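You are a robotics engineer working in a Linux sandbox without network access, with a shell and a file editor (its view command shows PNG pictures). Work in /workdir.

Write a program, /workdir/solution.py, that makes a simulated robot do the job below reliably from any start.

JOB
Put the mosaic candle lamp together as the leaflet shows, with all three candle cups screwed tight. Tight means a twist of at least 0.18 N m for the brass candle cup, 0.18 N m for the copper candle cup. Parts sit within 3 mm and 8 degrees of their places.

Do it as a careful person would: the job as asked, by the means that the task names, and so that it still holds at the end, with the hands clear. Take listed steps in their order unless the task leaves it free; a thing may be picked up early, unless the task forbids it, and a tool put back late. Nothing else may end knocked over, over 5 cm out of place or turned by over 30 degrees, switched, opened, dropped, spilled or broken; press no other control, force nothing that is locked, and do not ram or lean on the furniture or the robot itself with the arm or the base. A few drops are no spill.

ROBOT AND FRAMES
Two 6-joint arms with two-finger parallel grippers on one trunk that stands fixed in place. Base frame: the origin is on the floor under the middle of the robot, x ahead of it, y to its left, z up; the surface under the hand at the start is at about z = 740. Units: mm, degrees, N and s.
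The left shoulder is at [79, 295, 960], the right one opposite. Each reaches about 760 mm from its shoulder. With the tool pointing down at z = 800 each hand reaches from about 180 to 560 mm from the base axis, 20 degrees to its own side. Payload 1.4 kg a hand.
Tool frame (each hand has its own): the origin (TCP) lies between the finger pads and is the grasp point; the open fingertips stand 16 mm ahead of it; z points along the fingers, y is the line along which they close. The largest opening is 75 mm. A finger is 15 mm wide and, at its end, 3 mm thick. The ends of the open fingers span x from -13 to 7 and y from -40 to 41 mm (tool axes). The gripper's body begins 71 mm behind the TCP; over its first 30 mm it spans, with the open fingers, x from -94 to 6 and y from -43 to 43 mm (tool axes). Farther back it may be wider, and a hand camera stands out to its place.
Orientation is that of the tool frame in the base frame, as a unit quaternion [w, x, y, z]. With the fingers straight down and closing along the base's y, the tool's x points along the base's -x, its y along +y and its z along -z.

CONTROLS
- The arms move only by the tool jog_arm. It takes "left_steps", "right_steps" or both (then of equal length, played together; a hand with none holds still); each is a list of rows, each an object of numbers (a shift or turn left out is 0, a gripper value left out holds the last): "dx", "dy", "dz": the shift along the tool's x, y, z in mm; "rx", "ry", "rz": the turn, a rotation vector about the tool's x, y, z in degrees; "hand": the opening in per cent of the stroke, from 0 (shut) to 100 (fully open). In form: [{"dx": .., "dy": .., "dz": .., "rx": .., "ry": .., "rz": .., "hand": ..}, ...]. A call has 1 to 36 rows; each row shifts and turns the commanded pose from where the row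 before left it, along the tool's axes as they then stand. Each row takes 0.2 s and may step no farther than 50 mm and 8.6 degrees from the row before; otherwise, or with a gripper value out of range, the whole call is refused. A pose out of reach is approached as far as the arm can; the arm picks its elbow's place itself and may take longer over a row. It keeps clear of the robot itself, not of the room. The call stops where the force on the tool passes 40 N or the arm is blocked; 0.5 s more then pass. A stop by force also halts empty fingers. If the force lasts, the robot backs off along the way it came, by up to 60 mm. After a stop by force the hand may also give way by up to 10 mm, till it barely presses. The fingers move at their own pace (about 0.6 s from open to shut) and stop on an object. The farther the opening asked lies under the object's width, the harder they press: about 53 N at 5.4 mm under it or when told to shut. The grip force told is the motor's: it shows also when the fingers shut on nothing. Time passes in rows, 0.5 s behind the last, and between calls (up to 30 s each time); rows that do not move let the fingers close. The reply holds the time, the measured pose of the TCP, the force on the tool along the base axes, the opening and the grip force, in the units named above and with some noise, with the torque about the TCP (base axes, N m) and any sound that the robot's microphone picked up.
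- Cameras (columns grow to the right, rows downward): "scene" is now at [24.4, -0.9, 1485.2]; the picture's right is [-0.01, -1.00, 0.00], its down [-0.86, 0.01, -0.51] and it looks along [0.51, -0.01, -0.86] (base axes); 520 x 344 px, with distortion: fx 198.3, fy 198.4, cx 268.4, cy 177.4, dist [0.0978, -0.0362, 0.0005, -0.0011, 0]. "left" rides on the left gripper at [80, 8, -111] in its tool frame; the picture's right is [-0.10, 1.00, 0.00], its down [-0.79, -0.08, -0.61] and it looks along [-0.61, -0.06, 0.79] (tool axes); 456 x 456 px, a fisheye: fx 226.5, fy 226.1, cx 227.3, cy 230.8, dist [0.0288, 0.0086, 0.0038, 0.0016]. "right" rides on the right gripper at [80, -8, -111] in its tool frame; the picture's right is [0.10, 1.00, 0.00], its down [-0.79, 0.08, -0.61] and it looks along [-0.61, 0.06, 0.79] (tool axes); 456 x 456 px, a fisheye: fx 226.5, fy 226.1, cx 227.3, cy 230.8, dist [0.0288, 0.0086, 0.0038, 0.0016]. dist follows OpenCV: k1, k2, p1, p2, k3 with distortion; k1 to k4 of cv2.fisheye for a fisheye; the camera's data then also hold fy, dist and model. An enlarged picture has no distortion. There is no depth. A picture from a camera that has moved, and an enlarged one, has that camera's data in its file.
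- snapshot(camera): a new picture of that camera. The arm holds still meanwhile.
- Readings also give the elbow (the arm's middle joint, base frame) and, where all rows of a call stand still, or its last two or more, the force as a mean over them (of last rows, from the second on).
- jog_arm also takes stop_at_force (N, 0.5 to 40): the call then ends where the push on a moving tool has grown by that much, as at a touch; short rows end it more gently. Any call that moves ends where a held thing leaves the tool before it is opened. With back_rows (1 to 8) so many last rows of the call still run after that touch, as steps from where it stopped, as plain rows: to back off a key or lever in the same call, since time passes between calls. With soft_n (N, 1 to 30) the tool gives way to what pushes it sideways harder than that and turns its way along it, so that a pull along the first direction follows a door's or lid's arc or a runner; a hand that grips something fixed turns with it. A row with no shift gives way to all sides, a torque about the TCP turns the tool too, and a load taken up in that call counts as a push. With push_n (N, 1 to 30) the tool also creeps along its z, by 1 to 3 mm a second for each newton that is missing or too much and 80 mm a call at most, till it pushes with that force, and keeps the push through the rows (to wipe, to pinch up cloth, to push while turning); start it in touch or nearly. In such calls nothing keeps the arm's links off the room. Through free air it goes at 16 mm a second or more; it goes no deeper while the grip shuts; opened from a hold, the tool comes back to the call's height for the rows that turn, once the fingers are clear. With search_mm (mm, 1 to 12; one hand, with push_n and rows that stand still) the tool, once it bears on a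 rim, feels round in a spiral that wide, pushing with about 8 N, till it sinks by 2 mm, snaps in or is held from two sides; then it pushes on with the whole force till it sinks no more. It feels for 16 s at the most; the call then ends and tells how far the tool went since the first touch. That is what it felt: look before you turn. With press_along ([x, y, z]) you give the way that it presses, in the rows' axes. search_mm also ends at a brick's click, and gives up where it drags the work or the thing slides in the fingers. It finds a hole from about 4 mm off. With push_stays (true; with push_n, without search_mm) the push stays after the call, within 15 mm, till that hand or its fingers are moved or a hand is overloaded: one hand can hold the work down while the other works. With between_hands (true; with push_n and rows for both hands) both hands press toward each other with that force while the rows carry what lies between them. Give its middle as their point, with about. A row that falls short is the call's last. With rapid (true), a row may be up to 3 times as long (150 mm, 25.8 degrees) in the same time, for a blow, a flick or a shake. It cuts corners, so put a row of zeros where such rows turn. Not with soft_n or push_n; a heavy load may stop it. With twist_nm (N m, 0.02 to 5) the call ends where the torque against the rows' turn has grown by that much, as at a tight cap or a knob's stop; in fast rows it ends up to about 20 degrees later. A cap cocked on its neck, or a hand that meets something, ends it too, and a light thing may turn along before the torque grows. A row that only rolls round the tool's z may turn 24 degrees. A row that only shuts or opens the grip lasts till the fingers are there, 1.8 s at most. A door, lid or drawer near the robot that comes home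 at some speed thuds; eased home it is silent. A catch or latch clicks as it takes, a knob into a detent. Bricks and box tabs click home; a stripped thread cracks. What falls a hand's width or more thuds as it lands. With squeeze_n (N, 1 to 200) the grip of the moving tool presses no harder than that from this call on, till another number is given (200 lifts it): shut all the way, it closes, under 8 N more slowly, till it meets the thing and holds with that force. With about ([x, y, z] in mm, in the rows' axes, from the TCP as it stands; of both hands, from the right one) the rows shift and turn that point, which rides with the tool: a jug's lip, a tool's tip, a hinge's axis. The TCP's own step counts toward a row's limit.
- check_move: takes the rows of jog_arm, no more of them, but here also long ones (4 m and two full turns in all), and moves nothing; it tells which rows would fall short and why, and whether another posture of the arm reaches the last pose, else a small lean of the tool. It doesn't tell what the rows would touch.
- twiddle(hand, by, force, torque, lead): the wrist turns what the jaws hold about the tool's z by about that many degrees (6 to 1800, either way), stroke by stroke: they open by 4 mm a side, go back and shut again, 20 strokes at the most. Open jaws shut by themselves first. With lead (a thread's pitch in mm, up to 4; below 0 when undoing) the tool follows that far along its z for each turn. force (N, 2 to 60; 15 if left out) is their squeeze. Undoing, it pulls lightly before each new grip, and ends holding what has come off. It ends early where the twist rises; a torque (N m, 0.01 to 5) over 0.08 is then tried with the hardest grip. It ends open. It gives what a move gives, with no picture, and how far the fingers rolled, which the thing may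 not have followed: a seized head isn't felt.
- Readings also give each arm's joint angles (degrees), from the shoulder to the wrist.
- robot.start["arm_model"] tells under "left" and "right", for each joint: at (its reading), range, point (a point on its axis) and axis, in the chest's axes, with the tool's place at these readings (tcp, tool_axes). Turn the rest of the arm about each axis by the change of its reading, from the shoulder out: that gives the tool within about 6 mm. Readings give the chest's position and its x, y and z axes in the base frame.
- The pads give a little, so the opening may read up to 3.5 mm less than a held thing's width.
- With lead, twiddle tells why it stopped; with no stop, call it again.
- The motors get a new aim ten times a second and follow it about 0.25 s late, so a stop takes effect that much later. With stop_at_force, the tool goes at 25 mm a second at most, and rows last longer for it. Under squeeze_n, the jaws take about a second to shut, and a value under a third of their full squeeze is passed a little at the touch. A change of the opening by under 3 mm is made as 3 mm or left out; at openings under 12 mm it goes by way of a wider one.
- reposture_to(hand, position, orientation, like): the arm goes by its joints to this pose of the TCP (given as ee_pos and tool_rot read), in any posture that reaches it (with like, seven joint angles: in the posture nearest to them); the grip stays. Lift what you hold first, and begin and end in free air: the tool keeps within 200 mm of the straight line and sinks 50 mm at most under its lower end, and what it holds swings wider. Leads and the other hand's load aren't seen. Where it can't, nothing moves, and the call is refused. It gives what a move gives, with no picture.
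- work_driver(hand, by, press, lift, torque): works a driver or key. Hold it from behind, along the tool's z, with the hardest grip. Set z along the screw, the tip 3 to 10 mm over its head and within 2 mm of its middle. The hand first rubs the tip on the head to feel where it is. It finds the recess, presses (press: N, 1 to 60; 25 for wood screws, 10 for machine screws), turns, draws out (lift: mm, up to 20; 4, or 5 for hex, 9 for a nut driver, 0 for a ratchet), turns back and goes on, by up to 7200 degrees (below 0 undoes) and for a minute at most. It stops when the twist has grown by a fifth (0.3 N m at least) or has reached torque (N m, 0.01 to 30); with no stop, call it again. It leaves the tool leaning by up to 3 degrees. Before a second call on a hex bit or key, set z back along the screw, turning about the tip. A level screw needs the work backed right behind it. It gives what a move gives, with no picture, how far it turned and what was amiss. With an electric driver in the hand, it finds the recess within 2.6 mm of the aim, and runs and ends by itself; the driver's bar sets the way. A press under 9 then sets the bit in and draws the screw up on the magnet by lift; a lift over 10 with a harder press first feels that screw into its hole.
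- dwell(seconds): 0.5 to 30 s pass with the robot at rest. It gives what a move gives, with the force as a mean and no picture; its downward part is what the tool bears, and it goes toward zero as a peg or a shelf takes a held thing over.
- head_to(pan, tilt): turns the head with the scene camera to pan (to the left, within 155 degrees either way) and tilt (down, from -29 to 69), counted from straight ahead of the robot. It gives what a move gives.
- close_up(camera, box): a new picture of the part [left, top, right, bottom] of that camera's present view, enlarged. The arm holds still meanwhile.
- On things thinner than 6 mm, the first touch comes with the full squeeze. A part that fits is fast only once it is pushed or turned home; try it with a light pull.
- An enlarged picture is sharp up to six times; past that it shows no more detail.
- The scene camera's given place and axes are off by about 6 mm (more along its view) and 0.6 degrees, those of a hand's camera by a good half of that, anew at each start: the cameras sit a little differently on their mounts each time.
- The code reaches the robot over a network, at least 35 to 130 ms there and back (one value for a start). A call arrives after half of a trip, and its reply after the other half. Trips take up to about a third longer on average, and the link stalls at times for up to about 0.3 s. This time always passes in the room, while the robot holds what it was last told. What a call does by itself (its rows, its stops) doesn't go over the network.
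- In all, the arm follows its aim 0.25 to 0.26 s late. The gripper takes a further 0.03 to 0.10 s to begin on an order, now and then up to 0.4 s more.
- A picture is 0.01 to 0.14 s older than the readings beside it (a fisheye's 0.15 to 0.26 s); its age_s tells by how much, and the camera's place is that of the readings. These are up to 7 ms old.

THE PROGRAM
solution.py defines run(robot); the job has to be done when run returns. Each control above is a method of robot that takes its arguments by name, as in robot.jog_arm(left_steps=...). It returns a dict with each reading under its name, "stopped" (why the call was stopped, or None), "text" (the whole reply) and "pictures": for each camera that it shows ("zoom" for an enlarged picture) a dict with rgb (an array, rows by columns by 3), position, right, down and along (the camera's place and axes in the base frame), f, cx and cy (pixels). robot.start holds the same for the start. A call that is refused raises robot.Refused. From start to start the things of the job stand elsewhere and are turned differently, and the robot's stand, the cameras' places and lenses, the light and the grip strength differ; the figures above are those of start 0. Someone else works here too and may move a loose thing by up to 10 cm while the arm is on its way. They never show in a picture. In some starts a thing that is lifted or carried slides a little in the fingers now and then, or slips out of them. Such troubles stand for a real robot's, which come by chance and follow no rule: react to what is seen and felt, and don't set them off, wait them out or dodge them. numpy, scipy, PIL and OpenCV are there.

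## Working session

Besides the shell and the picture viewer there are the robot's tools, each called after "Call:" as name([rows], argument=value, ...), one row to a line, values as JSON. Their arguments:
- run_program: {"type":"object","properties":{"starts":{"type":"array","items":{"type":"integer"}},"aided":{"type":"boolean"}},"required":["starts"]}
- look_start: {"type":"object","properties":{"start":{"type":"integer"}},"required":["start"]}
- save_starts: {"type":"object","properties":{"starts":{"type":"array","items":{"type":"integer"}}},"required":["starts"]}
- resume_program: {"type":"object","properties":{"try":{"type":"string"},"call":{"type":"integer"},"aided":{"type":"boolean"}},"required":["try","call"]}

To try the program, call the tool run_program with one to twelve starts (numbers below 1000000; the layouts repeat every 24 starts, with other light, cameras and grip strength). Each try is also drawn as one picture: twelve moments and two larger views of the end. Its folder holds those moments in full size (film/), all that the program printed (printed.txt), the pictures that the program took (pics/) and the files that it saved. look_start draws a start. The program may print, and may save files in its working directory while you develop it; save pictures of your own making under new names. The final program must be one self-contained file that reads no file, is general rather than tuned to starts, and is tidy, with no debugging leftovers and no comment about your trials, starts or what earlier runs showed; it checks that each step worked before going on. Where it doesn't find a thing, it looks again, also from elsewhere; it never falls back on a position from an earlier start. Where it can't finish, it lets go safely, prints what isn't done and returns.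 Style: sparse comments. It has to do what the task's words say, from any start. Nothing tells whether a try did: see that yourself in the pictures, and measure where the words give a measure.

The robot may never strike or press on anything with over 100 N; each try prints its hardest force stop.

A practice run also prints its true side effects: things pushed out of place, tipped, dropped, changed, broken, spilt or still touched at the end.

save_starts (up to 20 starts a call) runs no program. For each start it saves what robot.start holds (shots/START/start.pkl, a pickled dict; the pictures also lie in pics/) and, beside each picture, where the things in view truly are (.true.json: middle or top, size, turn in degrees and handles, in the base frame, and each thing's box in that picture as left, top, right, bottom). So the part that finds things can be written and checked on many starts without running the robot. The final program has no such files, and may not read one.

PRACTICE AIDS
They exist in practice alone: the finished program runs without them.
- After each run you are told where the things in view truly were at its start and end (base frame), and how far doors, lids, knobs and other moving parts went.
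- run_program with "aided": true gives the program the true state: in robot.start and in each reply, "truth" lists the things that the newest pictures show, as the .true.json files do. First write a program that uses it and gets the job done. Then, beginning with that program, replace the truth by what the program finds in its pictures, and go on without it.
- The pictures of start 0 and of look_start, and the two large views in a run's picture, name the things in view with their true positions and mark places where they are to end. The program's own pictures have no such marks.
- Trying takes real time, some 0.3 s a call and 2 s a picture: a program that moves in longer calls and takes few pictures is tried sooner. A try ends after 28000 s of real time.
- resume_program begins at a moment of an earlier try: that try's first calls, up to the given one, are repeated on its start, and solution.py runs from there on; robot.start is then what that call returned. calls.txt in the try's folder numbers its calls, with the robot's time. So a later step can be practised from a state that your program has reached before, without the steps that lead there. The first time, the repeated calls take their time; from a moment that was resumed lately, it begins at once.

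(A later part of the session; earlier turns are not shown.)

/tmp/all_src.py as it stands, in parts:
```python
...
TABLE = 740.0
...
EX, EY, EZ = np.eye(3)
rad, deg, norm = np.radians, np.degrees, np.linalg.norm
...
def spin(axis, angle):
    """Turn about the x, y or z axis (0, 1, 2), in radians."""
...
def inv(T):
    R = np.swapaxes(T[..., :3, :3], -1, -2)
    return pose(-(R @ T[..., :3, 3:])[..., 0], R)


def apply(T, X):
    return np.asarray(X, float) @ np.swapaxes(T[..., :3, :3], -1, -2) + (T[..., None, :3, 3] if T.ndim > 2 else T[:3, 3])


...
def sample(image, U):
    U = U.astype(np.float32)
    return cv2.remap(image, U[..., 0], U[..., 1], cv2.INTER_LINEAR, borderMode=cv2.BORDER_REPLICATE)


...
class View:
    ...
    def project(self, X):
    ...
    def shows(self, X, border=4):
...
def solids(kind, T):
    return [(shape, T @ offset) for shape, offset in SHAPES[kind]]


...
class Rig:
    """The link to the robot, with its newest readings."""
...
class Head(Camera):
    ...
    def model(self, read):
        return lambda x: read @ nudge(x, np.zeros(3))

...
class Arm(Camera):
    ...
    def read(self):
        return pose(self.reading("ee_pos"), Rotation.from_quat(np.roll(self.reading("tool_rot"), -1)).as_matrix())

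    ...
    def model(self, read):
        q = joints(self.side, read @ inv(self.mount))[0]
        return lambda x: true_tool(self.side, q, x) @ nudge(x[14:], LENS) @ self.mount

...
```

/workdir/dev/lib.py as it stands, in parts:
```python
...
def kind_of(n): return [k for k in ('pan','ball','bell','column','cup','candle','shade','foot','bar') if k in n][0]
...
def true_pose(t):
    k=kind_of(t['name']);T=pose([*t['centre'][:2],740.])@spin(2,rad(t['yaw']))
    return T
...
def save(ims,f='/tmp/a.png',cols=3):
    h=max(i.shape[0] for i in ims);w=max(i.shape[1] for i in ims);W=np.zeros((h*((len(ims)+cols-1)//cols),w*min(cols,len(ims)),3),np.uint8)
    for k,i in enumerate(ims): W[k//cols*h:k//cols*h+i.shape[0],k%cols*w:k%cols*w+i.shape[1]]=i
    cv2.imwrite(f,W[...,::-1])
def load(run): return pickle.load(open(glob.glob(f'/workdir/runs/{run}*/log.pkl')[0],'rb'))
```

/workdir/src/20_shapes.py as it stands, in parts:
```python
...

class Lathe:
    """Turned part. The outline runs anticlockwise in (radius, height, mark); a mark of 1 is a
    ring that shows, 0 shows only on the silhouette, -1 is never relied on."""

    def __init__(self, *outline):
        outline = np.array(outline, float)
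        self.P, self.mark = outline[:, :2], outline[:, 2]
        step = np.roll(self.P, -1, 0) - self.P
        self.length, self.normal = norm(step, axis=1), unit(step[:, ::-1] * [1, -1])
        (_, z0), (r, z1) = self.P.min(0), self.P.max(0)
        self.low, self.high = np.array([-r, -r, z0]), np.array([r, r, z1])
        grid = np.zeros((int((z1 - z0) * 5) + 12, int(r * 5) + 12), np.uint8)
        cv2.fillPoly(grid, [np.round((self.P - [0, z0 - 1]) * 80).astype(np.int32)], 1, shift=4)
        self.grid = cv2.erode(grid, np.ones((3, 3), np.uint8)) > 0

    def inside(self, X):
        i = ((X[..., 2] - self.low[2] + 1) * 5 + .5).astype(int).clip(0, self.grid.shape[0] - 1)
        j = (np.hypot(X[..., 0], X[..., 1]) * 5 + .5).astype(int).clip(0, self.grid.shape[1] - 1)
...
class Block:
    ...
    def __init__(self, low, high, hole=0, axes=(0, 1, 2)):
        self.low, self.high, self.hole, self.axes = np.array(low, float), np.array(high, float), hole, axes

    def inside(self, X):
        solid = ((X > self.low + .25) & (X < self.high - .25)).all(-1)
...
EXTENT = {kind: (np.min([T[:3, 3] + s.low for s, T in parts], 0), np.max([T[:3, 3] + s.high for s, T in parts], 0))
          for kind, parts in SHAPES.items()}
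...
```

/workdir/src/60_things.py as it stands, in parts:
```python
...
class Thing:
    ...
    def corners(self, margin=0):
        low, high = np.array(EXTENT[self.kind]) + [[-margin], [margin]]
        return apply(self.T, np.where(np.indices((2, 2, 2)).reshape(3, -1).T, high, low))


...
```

Call:
run_program(starts=[0,1,2,3,4,5,6,7,8,9], aided=true)

```text
start 0: the program ran to its end; ended at 28 s after 23 calls; force stops 0; side effects: none; picture: runs/015_start0/film.png
truly, at the start (base frame, mm): lamp foot middle [551.0, 66.0, 826.0], turned 158.0 degrees; brass bell middle [315.0, 102.0, 753.0], turned -36.0 degrees; painted ball middle [444.0, 223.0, 762.0], turned 76.0 degrees; arm bar middle [638.0, 380.0, 752.0], turned 91.0 degrees; brass column middle [314.0, -72.0, 762.0], turned -115.0 degrees; drip pan middle [412.0, 447.0, 746.0], turned 72.0 degrees; short candle middle [414.0, -78.0, 761.0], turned -155.0 degrees; blue mosaic shade middle [577.0, -92.0, 780.0], turned 2.0 degrees; drip pan middle [262.0, 261.0, 746.0], turned 96.0 degrees; short candle middle [423.0, 157.0, 761.0], turned -99.0 degrees; blue mosaic shade middle [693.0, -252.0, 780.0], turned -42.0 degrees; drip pan middle [567.0, 275.0, 746.0], turned -1.0 degrees; short candle middle [382.0, -320.0, 761.0], turned 63.0 degrees; red mosaic shade middle [491.0, -124.0, 780.0], turned -101.0 degrees; brass candle cup middle [672.0, -86.0, 754.0], turned 140.0 degrees; brass candle cup middle [673.0, -160.0, 754.0], turned 72.0 degrees
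truly, at the end (base frame, mm): lamp foot middle [551.0, 66.0, 826.0], turned 158.0 degrees; brass bell middle [315.0, 102.0, 753.0], turned -36.0 degrees; painted ball middle [444.0, 223.0, 762.0], turned 76.0 degrees; arm bar middle [638.0, 380.0, 752.0], turned 91.0 degrees; brass column middle [314.0, -72.0, 762.0], turned -115.0 degrees; drip pan middle [412.0, 447.0, 746.0], turned 72.0 degrees; short candle middle [414.0, -78.0, 761.0], turned -155.0 degrees; blue mosaic shade middle [577.0, -92.0, 780.0], turned 2.0 degrees; drip pan middle [262.0, 261.0, 746.0], turned 96.0 degrees; short candle middle [423.0, 157.0, 761.0], turned -99.0 degrees; blue mosaic shade middle [693.0, -252.0, 780.0], turned -42.0 degrees; drip pan middle [567.0, 275.0, 746.0], turned -1.0 degrees; short candle middle [382.0, -320.0, 761.0], turned 63.0 degrees; red mosaic shade middle [491.0, -124.0, 780.0], turned -101.0 degrees; brass candle cup middle [672.0, -86.0, 754.0], turned 140.0 degrees; brass candle cup middle [673.0, -160.0, 754.0], turned 72.0 degrees

start 1: the program ran to its end; ended at 26 s after 23 calls; force stops 0; side effects: none; picture: runs/015_start1/film.png
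truly, at the start (base frame, mm): lamp foot middle [688.0, -194.0, 826.0], turned -141.0 degrees; brass bell middle [382.0, 365.0, 753.0], turned 95.0 degrees; painted ball middle [362.0, 16.0, 762.0], turned 30.0 degrees; arm bar middle [547.0, -4.0, 752.0], turned -161.0 degrees; brass column middle [503.0, -190.0, 762.0], turned 169.0 degrees; drip pan middle [571.0, 206.0, 746.0], turned -105.0 degrees; short candle middle [477.0, -248.0, 761.0], turned -159.0 degrees; blue mosaic shade middle [660.0, -363.0, 780.0], turned 51.0 degrees; drip pan middle [420.0, 148.0, 746.0], turned -40.0 degrees; short candle middle [656.0, 87.0, 761.0], turned -127.0 degrees; blue mosaic shade middle [333.0, -77.0, 780.0], turned -178.0 degrees; drip pan middle [536.0, 304.0, 746.0], turned 9.0 degrees; short candle middle [489.0, -509.0, 761.0], turned 160.0 degrees; red mosaic shade middle [549.0, -479.0, 780.0], turned -175.0 degrees; brass candle cup middle [531.0, -314.0, 754.0], turned 137.0 degrees; brass candle cup middle [489.0, -408.0, 754.0], turned 119.0 degrees
truly, at the end (base frame, mm): lamp foot middle [688.0, -194.0, 826.0], turned -141.0 degrees; brass bell middle [382.0, 365.0, 753.0], turned 95.0 degrees; painted ball middle [362.0, 16.0, 762.0], turned 30.0 degrees; arm bar middle [547.0, -4.0, 752.0], turned -161.0 degrees; brass column middle [503.0, -190.0, 762.0], turned 169.0 degrees; drip pan middle [571.0, 206.0, 746.0], turned -105.0 degrees; short candle middle [477.0, -248.0, 761.0], turned -159.0 degrees; blue mosaic shade middle [660.0, -363.0, 780.0], turned 51.0 degrees; drip pan middle [420.0, 148.0, 746.0], turned -40.0 degrees; short candle middle [656.0, 87.0, 761.0], turned -127.0 degrees; blue mosaic shade middle [333.0, -77.0, 780.0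], turned -178.0 degrees; drip pan middle [536.0, 304.0, 746.0], turned 9.0 degrees; short candle middle [489.0, -509.0, 761.0], turned 160.0 degrees; red mosaic shade middle [549.0, -479.0, 780.0], turned -175.0 degrees; brass candle cup middle [531.0, -314.0, 754.0], turned 137.0 degrees; brass candle cup middle [489.0, -408.0, 754.0], turned 119.0 degrees

start 2: the program ran to its end; ended at 28 s after 23 calls; force stops 0; side effects: none; picture: runs/015_start2/film.png
truly, at the start (base frame, mm): lamp foot middle [500.0, 30.0, 826.0], turned -90.0 degrees; brass bell middle [505.0, 331.0, 753.0], turned -79.0 degrees; painted ball middle [394.0, 214.0, 762.0], turned -8.0 degrees; arm bar middle [720.0, -1.0, 752.0], turned -165.0 degrees; brass column middle [709.0, 90.0, 762.0], turned -47.0 degrees; drip pan middle [555.0, 182.0, 746.0], turned 157.0 degrees; short candle middle [600.0, -310.0, 761.0], turned 74.0 degrees; blue mosaic shade middle [343.0, -157.0, 780.0], turned -125.0 degrees; drip pan middle [309.0, 12.0, 746.0], turned -165.0 degrees; short candle middle [475.0, -345.0, 761.0], turned -171.0 degrees; blue mosaic shade middle [540.0, -201.0, 780.0], turned 1.0 degrees; drip pan middle [453.0, 428.0, 746.0], turned 7.0 degrees; short candle middle [333.0, -57.0, 761.0], turned -169.0 degrees; red mosaic shade middle [614.0, -110.0, 780.0], turned 75.0 degrees; brass candle cup middle [382.0, -49.0, 754.0], turned 16.0 degrees; brass candle cup middle [735.0, -125.0, 754.0], turned 39.0 degrees
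truly, at the end (base frame, mm): lamp foot middle [500.0, 30.0, 826.0], turned -90.0 degrees; brass bell middle [505.0, 331.0, 753.0], turned -79.0 degrees; painted ball middle [394.0, 214.0, 762.0], turned -8.0 degrees; arm bar middle [720.0, -1.0, 752.0], turned -165.0 degrees; brass column middle [709.0, 90.0, 762.0], turned -47.0 degrees; drip pan middle [555.0, 182.0, 746.0], turned 157.0 degrees; short candle middle [600.0, -310.0, 761.0], turned 74.0 degrees; blue mosaic shade middle [343.0, -157.0, 780.0], turned -125.0 degrees; drip pan middle [309.0, 12.0, 746.0], turned -165.0 degrees; short candle middle [475.0, -345.0, 761.0], turned -171.0 degrees; blue mosaic shade middle [540.0, -201.0, 780.0], turned 1.0 degrees; drip pan middle [453.0, 428.0, 746.0], turned 7.0 degrees; short candle middle [333.0, -57.0, 761.0], turned -169.0 degrees; red mosaic shade middle [614.0, -110.0, 780.0], turned 75.0 degrees; brass candle cup middle [382.0, -49.0, 754.0], turned 16.0 degrees; brass candle cup middle [735.0, -125.0, 754.0], turned 39.0 degrees

start 3: the program ran to its end; ended at 27 s after 23 calls; force stops 0; side effects: none; picture: runs/015_start3/film.png
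truly, at the start (base frame, mm): lamp foot middle [365.0, 64.0, 826.0], turned -66.0 degrees; brass bell middle [394.0, -120.0, 753.0], turned 3.0 degrees; painted ball middle [577.0, 135.0, 762.0], turned -16.0 degrees; arm bar middle [420.0, 420.0, 752.0], turned 169.0 degrees; brass column middle [503.0, -72.0, 762.0], turned -124.0 degrees; drip pan middle [550.0, 303.0, 746.0], turned -149.0 degrees; short candle middle [649.0, -326.0, 761.0], turned -90.0 degrees; blue mosaic shade middle [686.0, -25.0, 780.0], turned 2.0 degrees; drip pan middle [447.0, 292.0, 746.0], turned 169.0 degrees; short candle middle [445.0, -370.0, 761.0], turned -3.0 degrees; blue mosaic shade middle [511.0, -233.0, 780.0], turned -2.0 degrees; drip pan middle [643.0, 308.0, 746.0], turned 176.0 degrees; short candle middle [495.0, 27.0, 761.0], turned -115.0 degrees; red mosaic shade middle [273.0, -326.0, 780.0], turned -57.0 degrees; brass candle cup middle [634.0, 45.0, 754.0], turned 88.0 degrees; brass candle cup middle [474.0, -143.0, 754.0], turned -166.0 degrees
truly, at the end (base frame, mm): lamp foot middle [365.0, 64.0, 826.0], turned -66.0 degrees; brass bell middle [394.0, -120.0, 753.0], turned 3.0 degrees; painted ball middle [577.0, 135.0, 762.0], turned -16.0 degrees; arm bar middle [420.0, 420.0, 752.0], turned 169.0 degrees; brass column middle [503.0, -72.0, 762.0], turned -124.0 degrees; drip pan middle [550.0, 303.0, 746.0], turned -149.0 degrees; short candle middle [649.0, -326.0, 761.0], turned -90.0 degrees; blue mosaic shade middle [686.0, -25.0, 780.0], turned 2.0 degrees; drip pan middle [447.0, 292.0, 746.0], turned 169.0 degrees; short candle middle [445.0, -370.0, 761.0], turned -3.0 degrees; blue mosaic shade middle [511.0, -233.0, 780.0], turned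 -2.0 degrees; drip pan middle [643.0, 308.0, 746.0], turned 176.0 degrees; short candle middle [495.0, 27.0, 761.0], turned -115.0 degrees; red mosaic shade middle [273.0, -326.0, 780.0], turned -57.0 degrees; brass candle cup middle [634.0, 45.0, 754.0], turned 88.0 degrees; brass candle cup middle [474.0, -143.0, 754.0], turned -166.0 degrees

start 4: the program ran to its end; ended at 27 s after 23 calls; force stops 0; side effects: none; picture: runs/015_start4/film.png
truly, at the start (base frame, mm): lamp foot middle [475.0, -76.0, 826.0], turned 7.0 degrees; brass bell middle [286.0, 381.0, 753.0], turned -37.0 degrees; painted ball middle [568.0, 309.0, 762.0], turned -14.0 degrees; arm bar middle [710.0, 36.0, 752.0], turned -79.0 degrees; brass column middle [431.0, 185.0, 762.0], turned -44.0 degrees; drip pan middle [420.0, 457.0, 746.0], turned -134.0 degrees; short candle middle [371.0, 87.0, 761.0], turned 34.0 degrees; blue mosaic shade middle [287.0, 23.0, 780.0], turned 14.0 degrees; drip pan middle [225.0, 135.0, 746.0], turned 104.0 degrees; short candle middle [594.0, -22.0, 761.0], turned 44.0 degrees; blue mosaic shade middle [552.0, -259.0, 780.0], turned -91.0 degrees; drip pan middle [598.0, 448.0, 746.0], turned -12.0 degrees; short candle middle [406.0, -321.0, 761.0], turned -51.0 degrees; red mosaic shade middle [781.0, -153.0, 780.0], turned -112.0 degrees; brass candle cup middle [637.0, 39.0, 754.0], turned 118.0 degrees; brass candle cup middle [389.0, -215.0, 754.0], turned -69.0 degrees
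truly, at the end (base frame, mm): lamp foot middle [475.0, -76.0, 826.0], turned 7.0 degrees; brass bell middle [286.0, 381.0, 753.0], turned -37.0 degrees; painted ball middle [568.0, 309.0, 762.0], turned -14.0 degrees; arm bar middle [710.0, 36.0, 752.0], turned -79.0 degrees; brass column middle [431.0, 185.0, 762.0], turned -44.0 degrees; drip pan middle [420.0, 457.0, 746.0], turned -134.0 degrees; short candle middle [371.0, 87.0, 761.0], turned 34.0 degrees; blue mosaic shade middle [287.0, 23.0, 780.0], turned 14.0 degrees; drip pan middle [225.0, 135.0, 746.0], turned 104.0 degrees; short candle middle [594.0, -22.0, 761.0], turned 44.0 degrees; blue mosaic shade middle [552.0, -259.0, 780.0], turned -91.0 degrees; drip pan middle [598.0, 448.0, 746.0], turned -12.0 degrees; short candle middle [406.0, -321.0, 761.0], turned -51.0 degrees; red mosaic shade middle [781.0, -153.0, 780.0], turned -112.0 degrees; brass candle cup middle [637.0, 39.0, 754.0], turned 118.0 degrees; brass candle cup middle [389.0, -215.0, 754.0], turned -69.0 degrees

start 5: the program ran to its end; ended at 26 s after 23 calls; force stops 0; side effects: none; picture: runs/015_start5/film.png
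truly, at the start (base frame, mm): lamp foot middle [643.0, -83.0, 826.0], turned 140.0 degrees; brass bell middle [494.0, -38.0, 753.0], turned 51.0 degrees; painted ball middle [503.0, 214.0, 762.0], turned 129.0 degrees; arm bar middle [633.0, 232.0, 752.0], turned -99.0 degrees; brass column middle [663.0, 65.0, 762.0], turned -56.0 degrees; drip pan middle [439.0, 449.0, 746.0], turned -52.0 degrees; short candle middle [436.0, 176.0, 761.0], turned 73.0 degrees; blue mosaic shade middle [287.0, -23.0, 780.0], turned 101.0 degrees; drip pan middle [325.0, 289.0, 746.0], turned 123.0 degrees; short candle middle [410.0, -246.0, 761.0], turned 7.0 degrees; blue mosaic shade middle [605.0, -402.0, 780.0], turned 60.0 degrees; drip pan middle [531.0, 98.0, 746.0], turned 149.0 degrees; short candle middle [491.0, -141.0, 761.0], turned 91.0 degrees; red mosaic shade middle [317.0, -204.0, 780.0], turned 174.0 degrees; brass candle cup middle [511.0, -316.0, 754.0], turned 18.0 degrees; brass candle cup middle [461.0, -196.0, 754.0], turned 167.0 degrees
truly, at the end (base frame, mm): lamp foot middle [643.0, -83.0, 826.0], turned 140.0 degrees; brass bell middle [494.0, -38.0, 753.0], turned 51.0 degrees; painted ball middle [503.0, 214.0, 762.0], turned 129.0 degrees; arm bar middle [633.0, 232.0, 752.0], turned -99.0 degrees; brass column middle [663.0, 65.0, 762.0], turned -56.0 degrees; drip pan middle [439.0, 449.0, 746.0], turned -52.0 degrees; short candle middle [436.0, 176.0, 761.0], turned 73.0 degrees; blue mosaic shade middle [287.0, -23.0, 780.0], turned 101.0 degrees; drip pan middle [325.0, 289.0, 746.0], turned 123.0 degrees; short candle middle [410.0, -246.0, 761.0], turned 7.0 degrees; blue mosaic shade middle [605.0, -402.0, 780.0], turned 60.0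 degrees; drip pan middle [531.0, 98.0, 746.0], turned 149.0 degrees; short candle middle [491.0, -141.0, 761.0], turned 91.0 degrees; red mosaic shade middle [317.0, -204.0, 780.0], turned 174.0 degrees; brass candle cup middle [511.0, -316.0, 754.0], turned 18.0 degrees; brass candle cup middle [461.0, -196.0, 754.0], turned 167.0 degrees

start 6: the program ran to its end; ended at 27 s after 23 calls; force stops 0; side effects: none; picture: runs/015_start6/film.png
truly, at the start (base frame, mm): lamp foot middle [486.0, -92.0, 826.0], turned 1.0 degrees; brass bell middle [335.0, -97.0, 753.0], turned -1.0 degrees; painted ball middle [451.0, 141.0, 762.0], turned -153.0 degrees; arm bar middle [256.0, 271.0, 752.0], turned 114.0 degrees; brass column middle [444.0, 364.0, 762.0], turned -109.0 degrees; drip pan middle [500.0, 263.0, 746.0], turned -177.0 degrees; short candle middle [746.0, -141.0, 761.0], turned 73.0 degrees; blue mosaic shade middle [653.0, -181.0, 780.0], turned 141.0 degrees; drip pan middle [594.0, 143.0, 746.0], turned -33.0 degrees; short candle middle [479.0, 28.0, 761.0], turned -6.0 degrees; blue mosaic shade middle [662.0, -458.0, 780.0], turned 9.0 degrees; drip pan middle [595.0, 281.0, 746.0], turned -49.0 degrees; short candle middle [405.0, -313.0, 761.0], turned 113.0 degrees; red mosaic shade middle [477.0, -233.0, 780.0], turned -103.0 degrees; brass candle cup middle [269.0, -378.0, 754.0], turned -22.0 degrees; brass candle cup middle [568.0, -202.0, 754.0], turned -76.0 degrees
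truly, at the end (base frame, mm): lamp foot middle [486.0, -92.0, 826.0], turned 1.0 degrees; brass bell middle [335.0, -97.0, 753.0], turned -1.0 degrees; painted ball middle [451.0, 141.0, 762.0], turned -153.0 degrees; arm bar middle [256.0, 271.0, 752.0], turned 114.0 degrees; brass column middle [444.0, 364.0, 762.0], turned -109.0 degrees; drip pan middle [500.0, 263.0, 746.0], turned -177.0 degrees; short candle middle [746.0, -141.0, 761.0], turned 73.0 degrees; blue mosaic shade middle [653.0, -181.0, 780.0], turned 141.0 degrees; drip pan middle [594.0, 143.0, 746.0], turned -33.0 degrees; short candle middle [479.0, 28.0, 761.0], turned -6.0 degrees; blue mosaic shade middle [662.0, -458.0, 780.0], turned 9.0 degrees; drip pan middle [595.0, 281.0, 746.0], turned -49.0 degrees; short candle middle [405.0, -313.0, 761.0], turned 113.0 degrees; red mosaic shade middle [477.0, -233.0, 780.0], turned -103.0 degrees; brass candle cup middle [269.0, -378.0, 754.0], turned -22.0 degrees; brass candle cup middle [568.0, -202.0, 754.0], turned -76.0 degrees

start 7: the program ran to its end; ended at 27 s after 23 calls; force stops 0; side effects: none; picture: runs/015_start7/film.png
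truly, at the start (base frame, mm): lamp foot middle [608.0, 53.0, 826.0], turned 92.0 degrees; brass bell middle [315.0, 121.0, 753.0], turned -108.0 degrees; painted ball middle [412.0, 220.0, 762.0], turned 43.0 degrees; arm bar middle [634.0, 291.0, 752.0], turned -86.0 degrees; brass column middle [438.0, -63.0, 762.0], turned 173.0 degrees; drip pan middle [333.0, 412.0, 746.0], turned 179.0 degrees; short candle middle [727.0, -59.0, 761.0], turned 37.0 degrees; blue mosaic shade middle [731.0, -167.0, 780.0], turned -2.0 degrees; drip pan middle [528.0, 315.0, 746.0], turned 10.0 degrees; short candle middle [409.0, -20.0, 761.0], turned 152.0 degrees; blue mosaic shade middle [306.0, -125.0, 780.0], turned 51.0 degrees; drip pan middle [513.0, 452.0, 746.0], turned 16.0 degrees; short candle middle [518.0, -245.0, 761.0], turned 134.0 degrees; red mosaic shade middle [624.0, -310.0, 780.0], turned -129.0 degrees; brass candle cup middle [446.0, 119.0, 754.0], turned 114.0 degrees; brass candle cup middle [548.0, -188.0, 754.0], turned 95.0 degrees
truly, at the end (base frame, mm): lamp foot middle [608.0, 53.0, 826.0], turned 92.0 degrees; brass bell middle [315.0, 121.0, 753.0], turned -108.0 degrees; painted ball middle [412.0, 220.0, 762.0], turned 43.0 degrees; arm bar middle [634.0, 291.0, 752.0], turned -86.0 degrees; brass column middle [438.0, -63.0, 762.0], turned 173.0 degrees; drip pan middle [333.0, 412.0, 746.0], turned 179.0 degrees; short candle middle [727.0, -59.0, 761.0], turned 37.0 degrees; blue mosaic shade middle [731.0, -167.0, 780.0], turned -2.0 degrees; drip pan middle [528.0, 315.0, 746.0], turned 10.0 degrees; short candle middle [409.0, -20.0, 761.0], turned 152.0 degrees; blue mosaic shade middle [306.0, -125.0, 780.0], turned 51.0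 degrees; drip pan middle [513.0, 452.0, 746.0], turned 16.0 degrees; short candle middle [518.0, -245.0, 761.0], turned 134.0 degrees; red mosaic shade middle [624.0, -310.0, 780.0], turned -129.0 degrees; brass candle cup middle [446.0, 119.0, 754.0], turned 114.0 degrees; brass candle cup middle [548.0, -188.0, 754.0], turned 95.0 degrees

start 8: the program ran to its end; ended at 27 s after 23 calls; force stops 0; side effects: none; picture: runs/015_start8/film.png
truly, at the start (base frame, mm): lamp foot middle [686.0, -13.0, 826.0], turned -16.0 degrees; brass bell middle [422.0, -31.0, 753.0], turned -153.0 degrees; painted ball middle [543.0, 51.0, 762.0], turned -175.0 degrees; arm bar middle [641.0, 314.0, 752.0], turned -94.0 degrees; brass column middle [444.0, 195.0, 762.0], turned -169.0 degrees; drip pan middle [437.0, 339.0, 746.0], turned -122.0 degrees; short candle middle [444.0, 50.0, 761.0], turned -67.0 degrees; blue mosaic shade middle [406.0, -220.0, 780.0], turned -130.0 degrees; drip pan middle [549.0, 172.0, 746.0], turned -111.0 degrees; short candle middle [561.0, -101.0, 761.0], turned 57.0 degrees; blue mosaic shade middle [283.0, -60.0, 780.0], turned -46.0 degrees; drip pan middle [309.0, 150.0, 746.0], turned 175.0 degrees; short candle middle [517.0, -380.0, 761.0], turned -1.0 degrees; red mosaic shade middle [387.0, -345.0, 780.0], turned 179.0 degrees; brass candle cup middle [406.0, 109.0, 754.0], turned 8.0 degrees; brass candle cup middle [495.0, -498.0, 754.0], turned -32.0 degrees
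truly, at the end (base frame, mm): lamp foot middle [686.0, -13.0, 826.0], turned -16.0 degrees; brass bell middle [422.0, -31.0, 753.0], turned -153.0 degrees; painted ball middle [543.0, 51.0, 762.0], turned -175.0 degrees; arm bar middle [641.0, 314.0, 752.0], turned -94.0 degrees; brass column middle [444.0, 195.0, 762.0], turned -169.0 degrees; drip pan middle [437.0, 339.0, 746.0], turned -122.0 degrees; short candle middle [444.0, 50.0, 761.0], turned -67.0 degrees; blue mosaic shade middle [406.0, -220.0, 780.0], turned -130.0 degrees; drip pan middle [549.0, 172.0, 746.0], turned -111.0 degrees; short candle middle [561.0, -101.0, 761.0], turned 57.0 degrees; blue mosaic shade middle [283.0, -60.0, 780.0], turned -46.0 degrees; drip pan middle [309.0, 150.0, 746.0], turned 175.0 degrees; short candle middle [517.0, -380.0, 761.0], turned -1.0 degrees; red mosaic shade middle [387.0, -345.0, 780.0], turned 179.0 degrees; brass candle cup middle [406.0, 109.0, 754.0], turned 8.0 degrees; brass candle cup middle [495.0, -498.0, 754.0], turned -32.0 degrees

start 9: the program ran to its end; ended at 28 s after 23 calls; force stops 0; side effects: none; picture: runs/015_start9/film.png
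truly, at the start (base frame, mm): lamp foot middle [502.0, 68.0, 826.0], turned -92.0 degrees; brass bell middle [442.0, -106.0, 753.0], turned -115.0 degrees; painted ball middle [311.0, 68.0, 762.0], turned 147.0 degrees; arm bar middle [534.0, 197.0, 752.0], turned 169.0 degrees; brass column middle [615.0, -22.0, 762.0], turned 72.0 degrees; drip pan middle [395.0, 459.0, 746.0], turned 17.0 degrees; short candle middle [651.0, -258.0, 761.0], turned -99.0 degrees; blue mosaic shade middle [727.0, 59.0, 780.0], turned 43.0 degrees; drip pan middle [350.0, 216.0, 746.0], turned -129.0 degrees; short candle middle [576.0, -201.0, 761.0], turned -102.0 degrees; blue mosaic shade middle [727.0, -356.0, 780.0], turned -49.0 degrees; drip pan middle [566.0, 322.0, 746.0], turned -29.0 degrees; short candle middle [384.0, -197.0, 761.0], turned -85.0 degrees; red mosaic shade middle [704.0, -55.0, 780.0], turned -66.0 degrees; brass candle cup middle [629.0, -165.0, 754.0], turned 43.0 degrees; brass candle cup middle [356.0, -28.0, 754.0], turned -167.0 degrees
truly, at the end (base frame, mm): lamp foot middle [502.0, 68.0, 826.0], turned -92.0 degrees; brass bell middle [442.0, -106.0, 753.0], turned -115.0 degrees; painted ball middle [311.0, 68.0, 762.0], turned 147.0 degrees; arm bar middle [534.0, 197.0, 752.0], turned 169.0 degrees; brass column middle [615.0, -22.0, 762.0], turned 72.0 degrees; drip pan middle [395.0, 459.0, 746.0], turned 17.0 degrees; short candle middle [651.0, -258.0, 761.0], turned -99.0 degrees; blue mosaic shade middle [727.0, 59.0, 780.0], turned 43.0 degrees; drip pan middle [350.0, 216.0, 746.0], turned -129.0 degrees; short candle middle [576.0, -201.0, 761.0], turned -102.0 degrees; blue mosaic shade middle [727.0, -356.0, 780.0],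 turned -49.0 degrees; drip pan middle [566.0, 322.0, 746.0], turned -29.0 degrees; short candle middle [384.0, -197.0, 761.0], turned -85.0 degrees; red mosaic shade middle [704.0, -55.0, 780.0], turned -66.0 degrees; brass candle cup middle [629.0, -165.0, 754.0], turned 43.0 degrees; brass candle cup middle [356.0, -28.0, 754.0], turned -167.0 degrees
```

```bash
cd /workdir; cat runs/015_start0/notes.txt; cat > src/62_scan.py <<'E'


# ---------------------------------------------------------------- finding things on the table

CHART_TOP, CHART_SIZE = np.array([950.0, 760]), np.array([800, 1520])


def disc(r):
    return cv2.getStructuringElement(cv2.MORPH_ELLIPSE, (2 * r + 1,) * 2)


def morph(mask, how, kernel):
    return cv2.morphologyEx(mask.astype(np.uint8), how, kernel) > 0


def on_table(rows, columns):
    return np.stack(np.broadcast_arrays(CHART_TOP[0] - rows, CHART_TOP[1] - columns, TABLE), -1)


class Chart(View):
    """Views from one place, redrawn as if the camera looked straight down, at a pixel a millimetre."""

    def __init__(self, views):
        first, eye = views[0], views[0].eye
        coarse = on_table(*np.indices(CHART_SIZE // 4) * 4 + 1.5)
        steep = norm(coarse[..., :2] - eye[:2], axis=-1) < 1.5 * (eye[2] - TABLE)
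        rgb, self.valid = np.zeros((*CHART_SIZE, 3), np.uint8), np.zeros(CHART_SIZE, bool)
        for view in views:
            seen = steep.copy()
            seen[steep] = view.shows(coarse[steep], 3)
            seen = cv2.resize(seen.astype(np.float32), None, fx=4, fy=4) > .8
            rgb[seen] = sample(view.rgb, cv2.resize(view.project(coarse), None, fx=4, fy=4))[seen]
            self.valid |= seen
        cy, cx = CHART_TOP - eye[:2]
        super().__init__(dict(rgb=rgb, position=eye, right=-EY, down=-EX, along=-EZ, f=eye[2] - TABLE, cx=cx, cy=cy), screens=first.screens)
        mount = inv(first.T) @ self.T
        self.slot, self.model = first.slot, lambda x: first.model(x) @ mount
        logs = np.log(cv2.GaussianBlur(rgb.astype(np.float32), (0, 0), .8) + 6)
        self.tint = logs @ np.array([[1, 0, -1], [-.5, 1, -.5], [.33, .33, .33]], np.float32).T
        inner = np.s_[150:720:3, 230:1290:3]
        self.tint -= np.median(self.tint[inner][self.valid[inner]], axis=0) if self.valid[inner].any() else 0
E
cat > dev/scantest.py <<'E'
from lib import *
class Dummy:
    def __init__(s,start): s.start=start
def charts(run):
    log=load(run);rig=Rig(Dummy(log[0][2]));tiles=[];hands=[]
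    for n,k,r in log:
        if 'left_ee_pos' in r: rig.reply=r
        if n=='close_up' and k['camera']=='scene': tiles.append(rig.head.view(r['pictures']['zoom']))
        if n=='snapshot' and k['camera']!='scene': hands.append(rig.arms[k['camera']=='right'].view(r['pictures'][k['camera']]))
    return rig,tiles,hands,log[0][2].get('truth')
E
cd dev; python3 - <<'E'
from scantest import *
import time
rig,tiles,hands,tr=charts('015_start5');t=time.time();c=Chart(tiles);print(time.time()-t)
h=Chart(hands[:1]);h2=Chart(hands[3:])
f=lambda c:np.clip(128+c.tint*[100,200,80],0,255).astype(np.uint8)*c.valid[...,None]
save([cv2.resize(i,None,fx=.6,fy=.6,interpolation=cv2.INTER_AREA) for i in (c.rgb,f(c),h.rgb|h2.rgb*~h.valid[...,None],f(h)|f(h2)*~h.valid[...,None])],cols=2)
E
```

```text
817.3 [730.9 340.1] [520 347]
852.2 [261.3 342.3] [520 347]
816.5 [-209.9  340.1] [520 347]
826.9 [736.6  18. ] [520 347]
852.2 [261.3  16.1] [520 347]
825.3 [-215.1   18. ] [520 347]
0.19715547561645508
```

View /tmp/a.png

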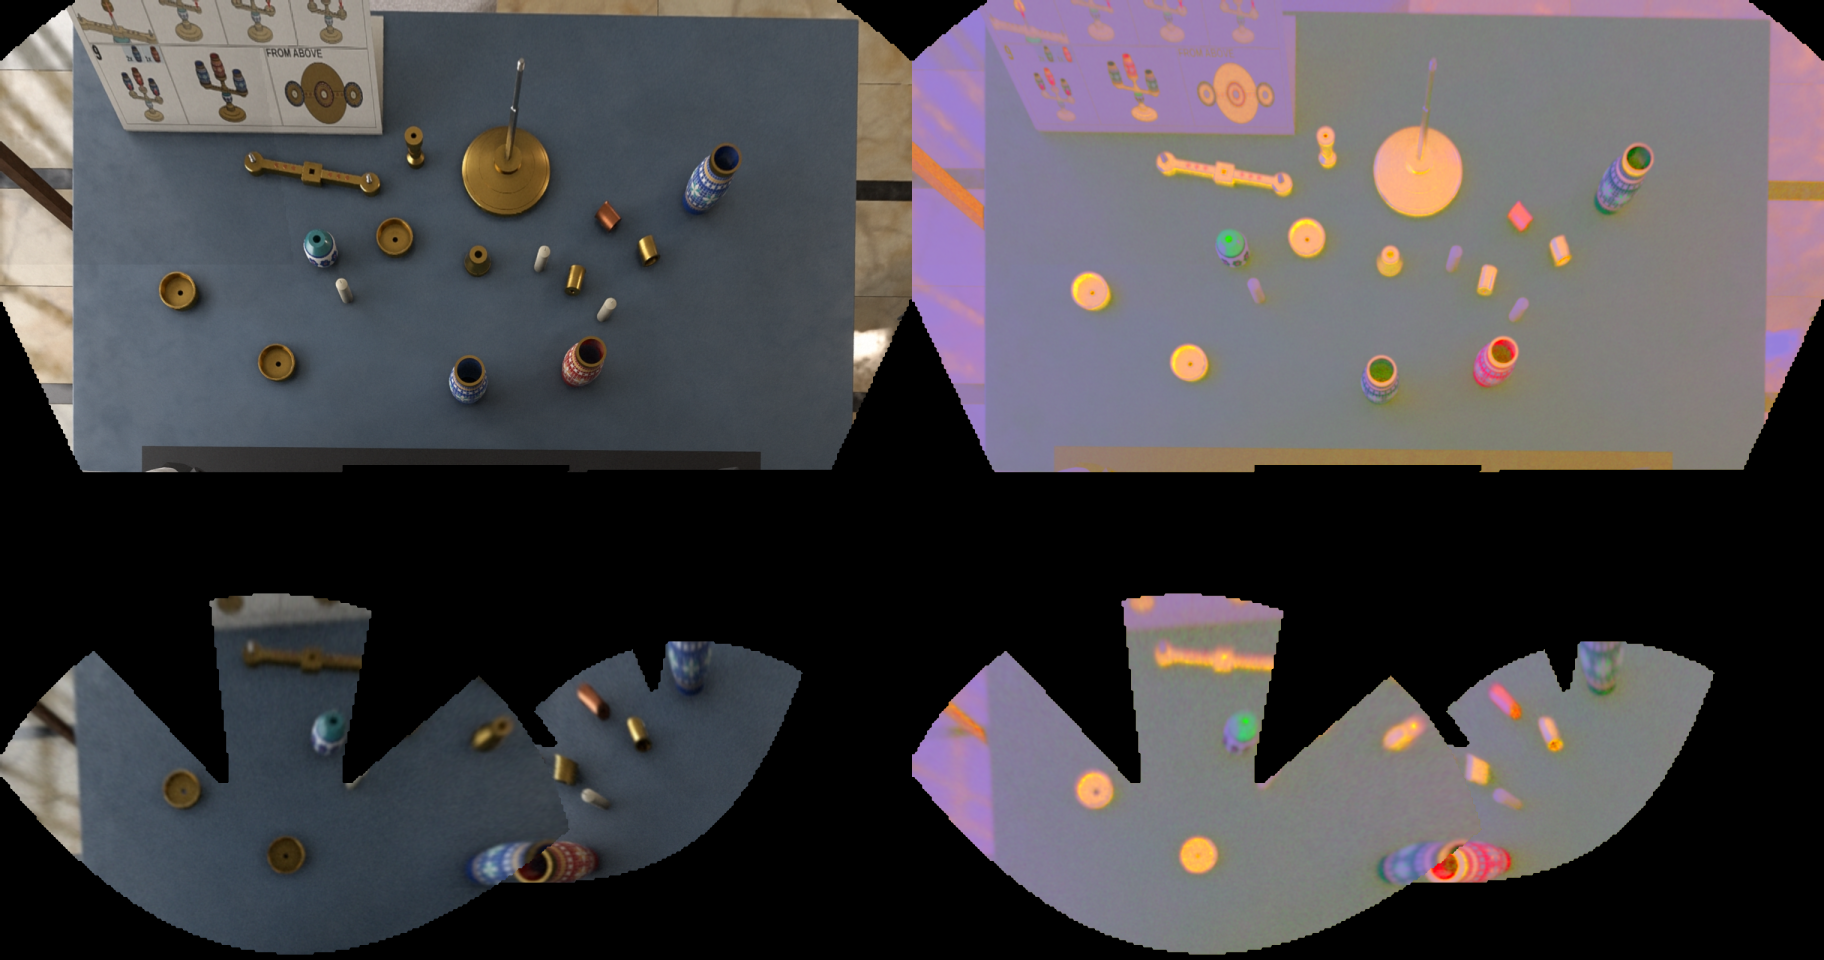

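```bash
cd /workdir; python3 - <<'E'
s=open('src/62_scan.py').read()
a=s.index("        logs = ")
s=s[:a]+'''        self.read_colours()

    def read_colours(self):
        """Tint is redness, greenness and brightness against the bare table near by."""
        logs = np.log(cv2.GaussianBlur(self.rgb.astype(np.float32), (0, 0), .8) + 6)
        tint = logs @ np.array([[1, 0, -1], [-.5, 1, -.5], [.33, .33, .33]], np.float32).T
        inner = np.s_[150:720:3, 230:1290:3]
        if self.valid[inner].any():
            tint -= np.median(tint[inner][self.valid[inner]], axis=0)
        bare = (self.valid & (np.abs(tint) < [.2, .08, .6]).all(-1))[::4, ::4, None].astype(np.float32)
        ground = cv2.GaussianBlur(np.dstack([tint[::4, ::4] * bare, bare]), (0, 0), 10)
        self.tint = tint - cv2.resize(ground[..., :3] / (ground[..., 3:] + .01), None, fx=4, fy=4)
        a, b, light = self.tint.transpose(2, 0, 1)
        dark = 1 - light.clip(max=0)
        solid = (a / .2 / dark) ** 2 + (b / .09 / dark) ** 2 + (light.clip(0) / .35) ** 2 > 1
        self.solid = morph(morph(solid & self.valid, cv2.MORPH_CLOSE, disc(2)), cv2.MORPH_OPEN, disc(2))

    def draw(self, bodies, mask=None, corner=(0, 0)):
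        """Adds what the bodies cover to the mask."""
        mask = np.zeros(CHART_SIZE, np.uint8) if mask is None else mask
        for shape, T in bodies:
            for piece in shape.pieces:
                X = apply(T, piece)
                X[:, 2] = X[:, 2].clip(max=self.eye[2] - 15)
                cv2.fillConvexPoly(mask, cv2.convexHull(np.round((self.project(X) - corner) * 8).astype(np.int32)), 1, shift=3)
        return mask
'''
open('src/62_scan.py','w').write(s)
s=open('src/20_shapes.py').read()
s=s.replace('''        self.grid = cv2.erode(grid, np.ones((3, 3), np.uint8)) > 0
''','''        self.grid = cv2.erode(grid, np.ones((3, 3), np.uint8)) > 0
        rings = [apply(spin(2, np.linspace(0, 2 * np.pi, 21)), [[r, 0, z]])[:, 0] for r, z in self.P]
        self.pieces = [np.vstack([rings[i - 1], rings[i]]) for i in range(len(rings)) if self.normal[i - 1, 0] > .05]
''')
s=s.replace('''np.array(high, float), hole, axes
''','''np.array(high, float), hole, axes
        self.pieces = [box_corners(self.low, self.high)]
''')
s=s.replace('''class Lathe:''','''def box_corners(low, high):
    return np.where(np.indices((2, 2, 2)).reshape(3, -1).T, high, low)


class Lathe:''')
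open('src/20_shapes.py','w').write(s)
s=open('src/60_things.py').read()
s=s.replace('''        low, high = np.array(EXTENT[self.kind]) + [[-margin], [margin]]
        return apply(self.T, np.where(np.indices((2, 2, 2)).reshape(3, -1).T, high, low))
''','''        low, high = EXTENT[self.kind]
        return apply(self.T, box_corners(low - margin, high + margin))
''')
open('src/60_things.py','w').write(s)
E
cd dev; python3 - <<'E'
from scantest import *
ims=[];st={}
for n in range(10):
    rig,tiles,hands,tr=charts(f'015_start{n}');c=Chart(tiles)
    if n in (1,2,8,9): 
        im=c.rgb.copy();im[c.solid&~morph(c.solid,cv2.MORPH_ERODE,disc(1))]=(255,0,255);ims.append(im[100:780,250:1330])
    for t in tr:
        k=kind_of(t['name']);T=true_pose(t)
        if k=='cup': T=T@up(13)@up(-17)
        m=c.draw(solids(k,T))>0
        ys,xs=np.nonzero(m);best=max(((c.solid[(ys+dy).clip(0,799),xs+dx].mean(),dy,dx) for dy in range(-24,25,2) for dx in range(-24,25,2)))
        ys=(ys+best[1]).clip(0,799);xs=xs+best[2];s=c.solid[ys,xs]
        st.setdefault(t['name'],[]).append(np.r_[best[0],c.tint[ys[s],xs[s]].mean(0),c.tint[ys[s],xs[s]].std(0)])
for k,v in st.items(): print(k.ljust(18),np.min(v,0),np.max(v,0))
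save([cv2.resize(i,None,fx=.8,fy=.8,interpolation=cv2.INTER_AREA) for i in ims],cols=2)
E
```

```text
lamp foot          [ 0.93  1.19  0.22 -0.05  0.19  0.05  0.23] [0.99 1.25 0.24 0.02 0.22 0.05 0.29]
brass bell         [ 0.97  0.91  0.19 -0.54  0.23  0.07  0.37] [ 0.99  0.99  0.2  -0.4   0.28  0.08  0.52]
painted ball       [ 0.94 -0.3   0.1  -0.07  0.27  0.15  0.46] [ 0.98 -0.14  0.2   0.1   0.32  0.17  0.52]
arm bar            [ 0.94  0.99  0.17 -0.26  0.28  0.07  0.32] [0.97 1.08 0.2  0.04 0.31 0.09 0.57]
brass column       [ 0.97  0.99  0.19 -0.34  0.26  0.07  0.47] [ 1.    1.08  0.21 -0.18  0.28  0.08  0.57]
drip pan           [ 0.96  1.25  0.24 -0.45  0.29  0.08  0.33] [ 1.    1.38  0.27 -0.18  0.44  0.12  0.49]
short candle       [0.89 0.25 0.02 0.3  0.04 0.01 0.25] [1.   0.4  0.03 0.53 0.07 0.01 0.42]
blue mosaic shade  [ 0.71 -0.09 -0.04 -0.26  0.53  0.09  0.48] [0.94 0.29 0.01 0.04 0.61 0.12 0.68]
red mosaic shade   [ 0.94  0.77 -0.17 -0.26  0.35  0.18  0.63] [ 1.    0.93 -0.11 -0.13  0.38  0.23  0.67]
brass candle cup   [ 0.68  0.87  0.14 -0.45  0.24  0.06  0.27] [0.97 1.19 0.23 0.21 0.73 0.16 0.75]
```

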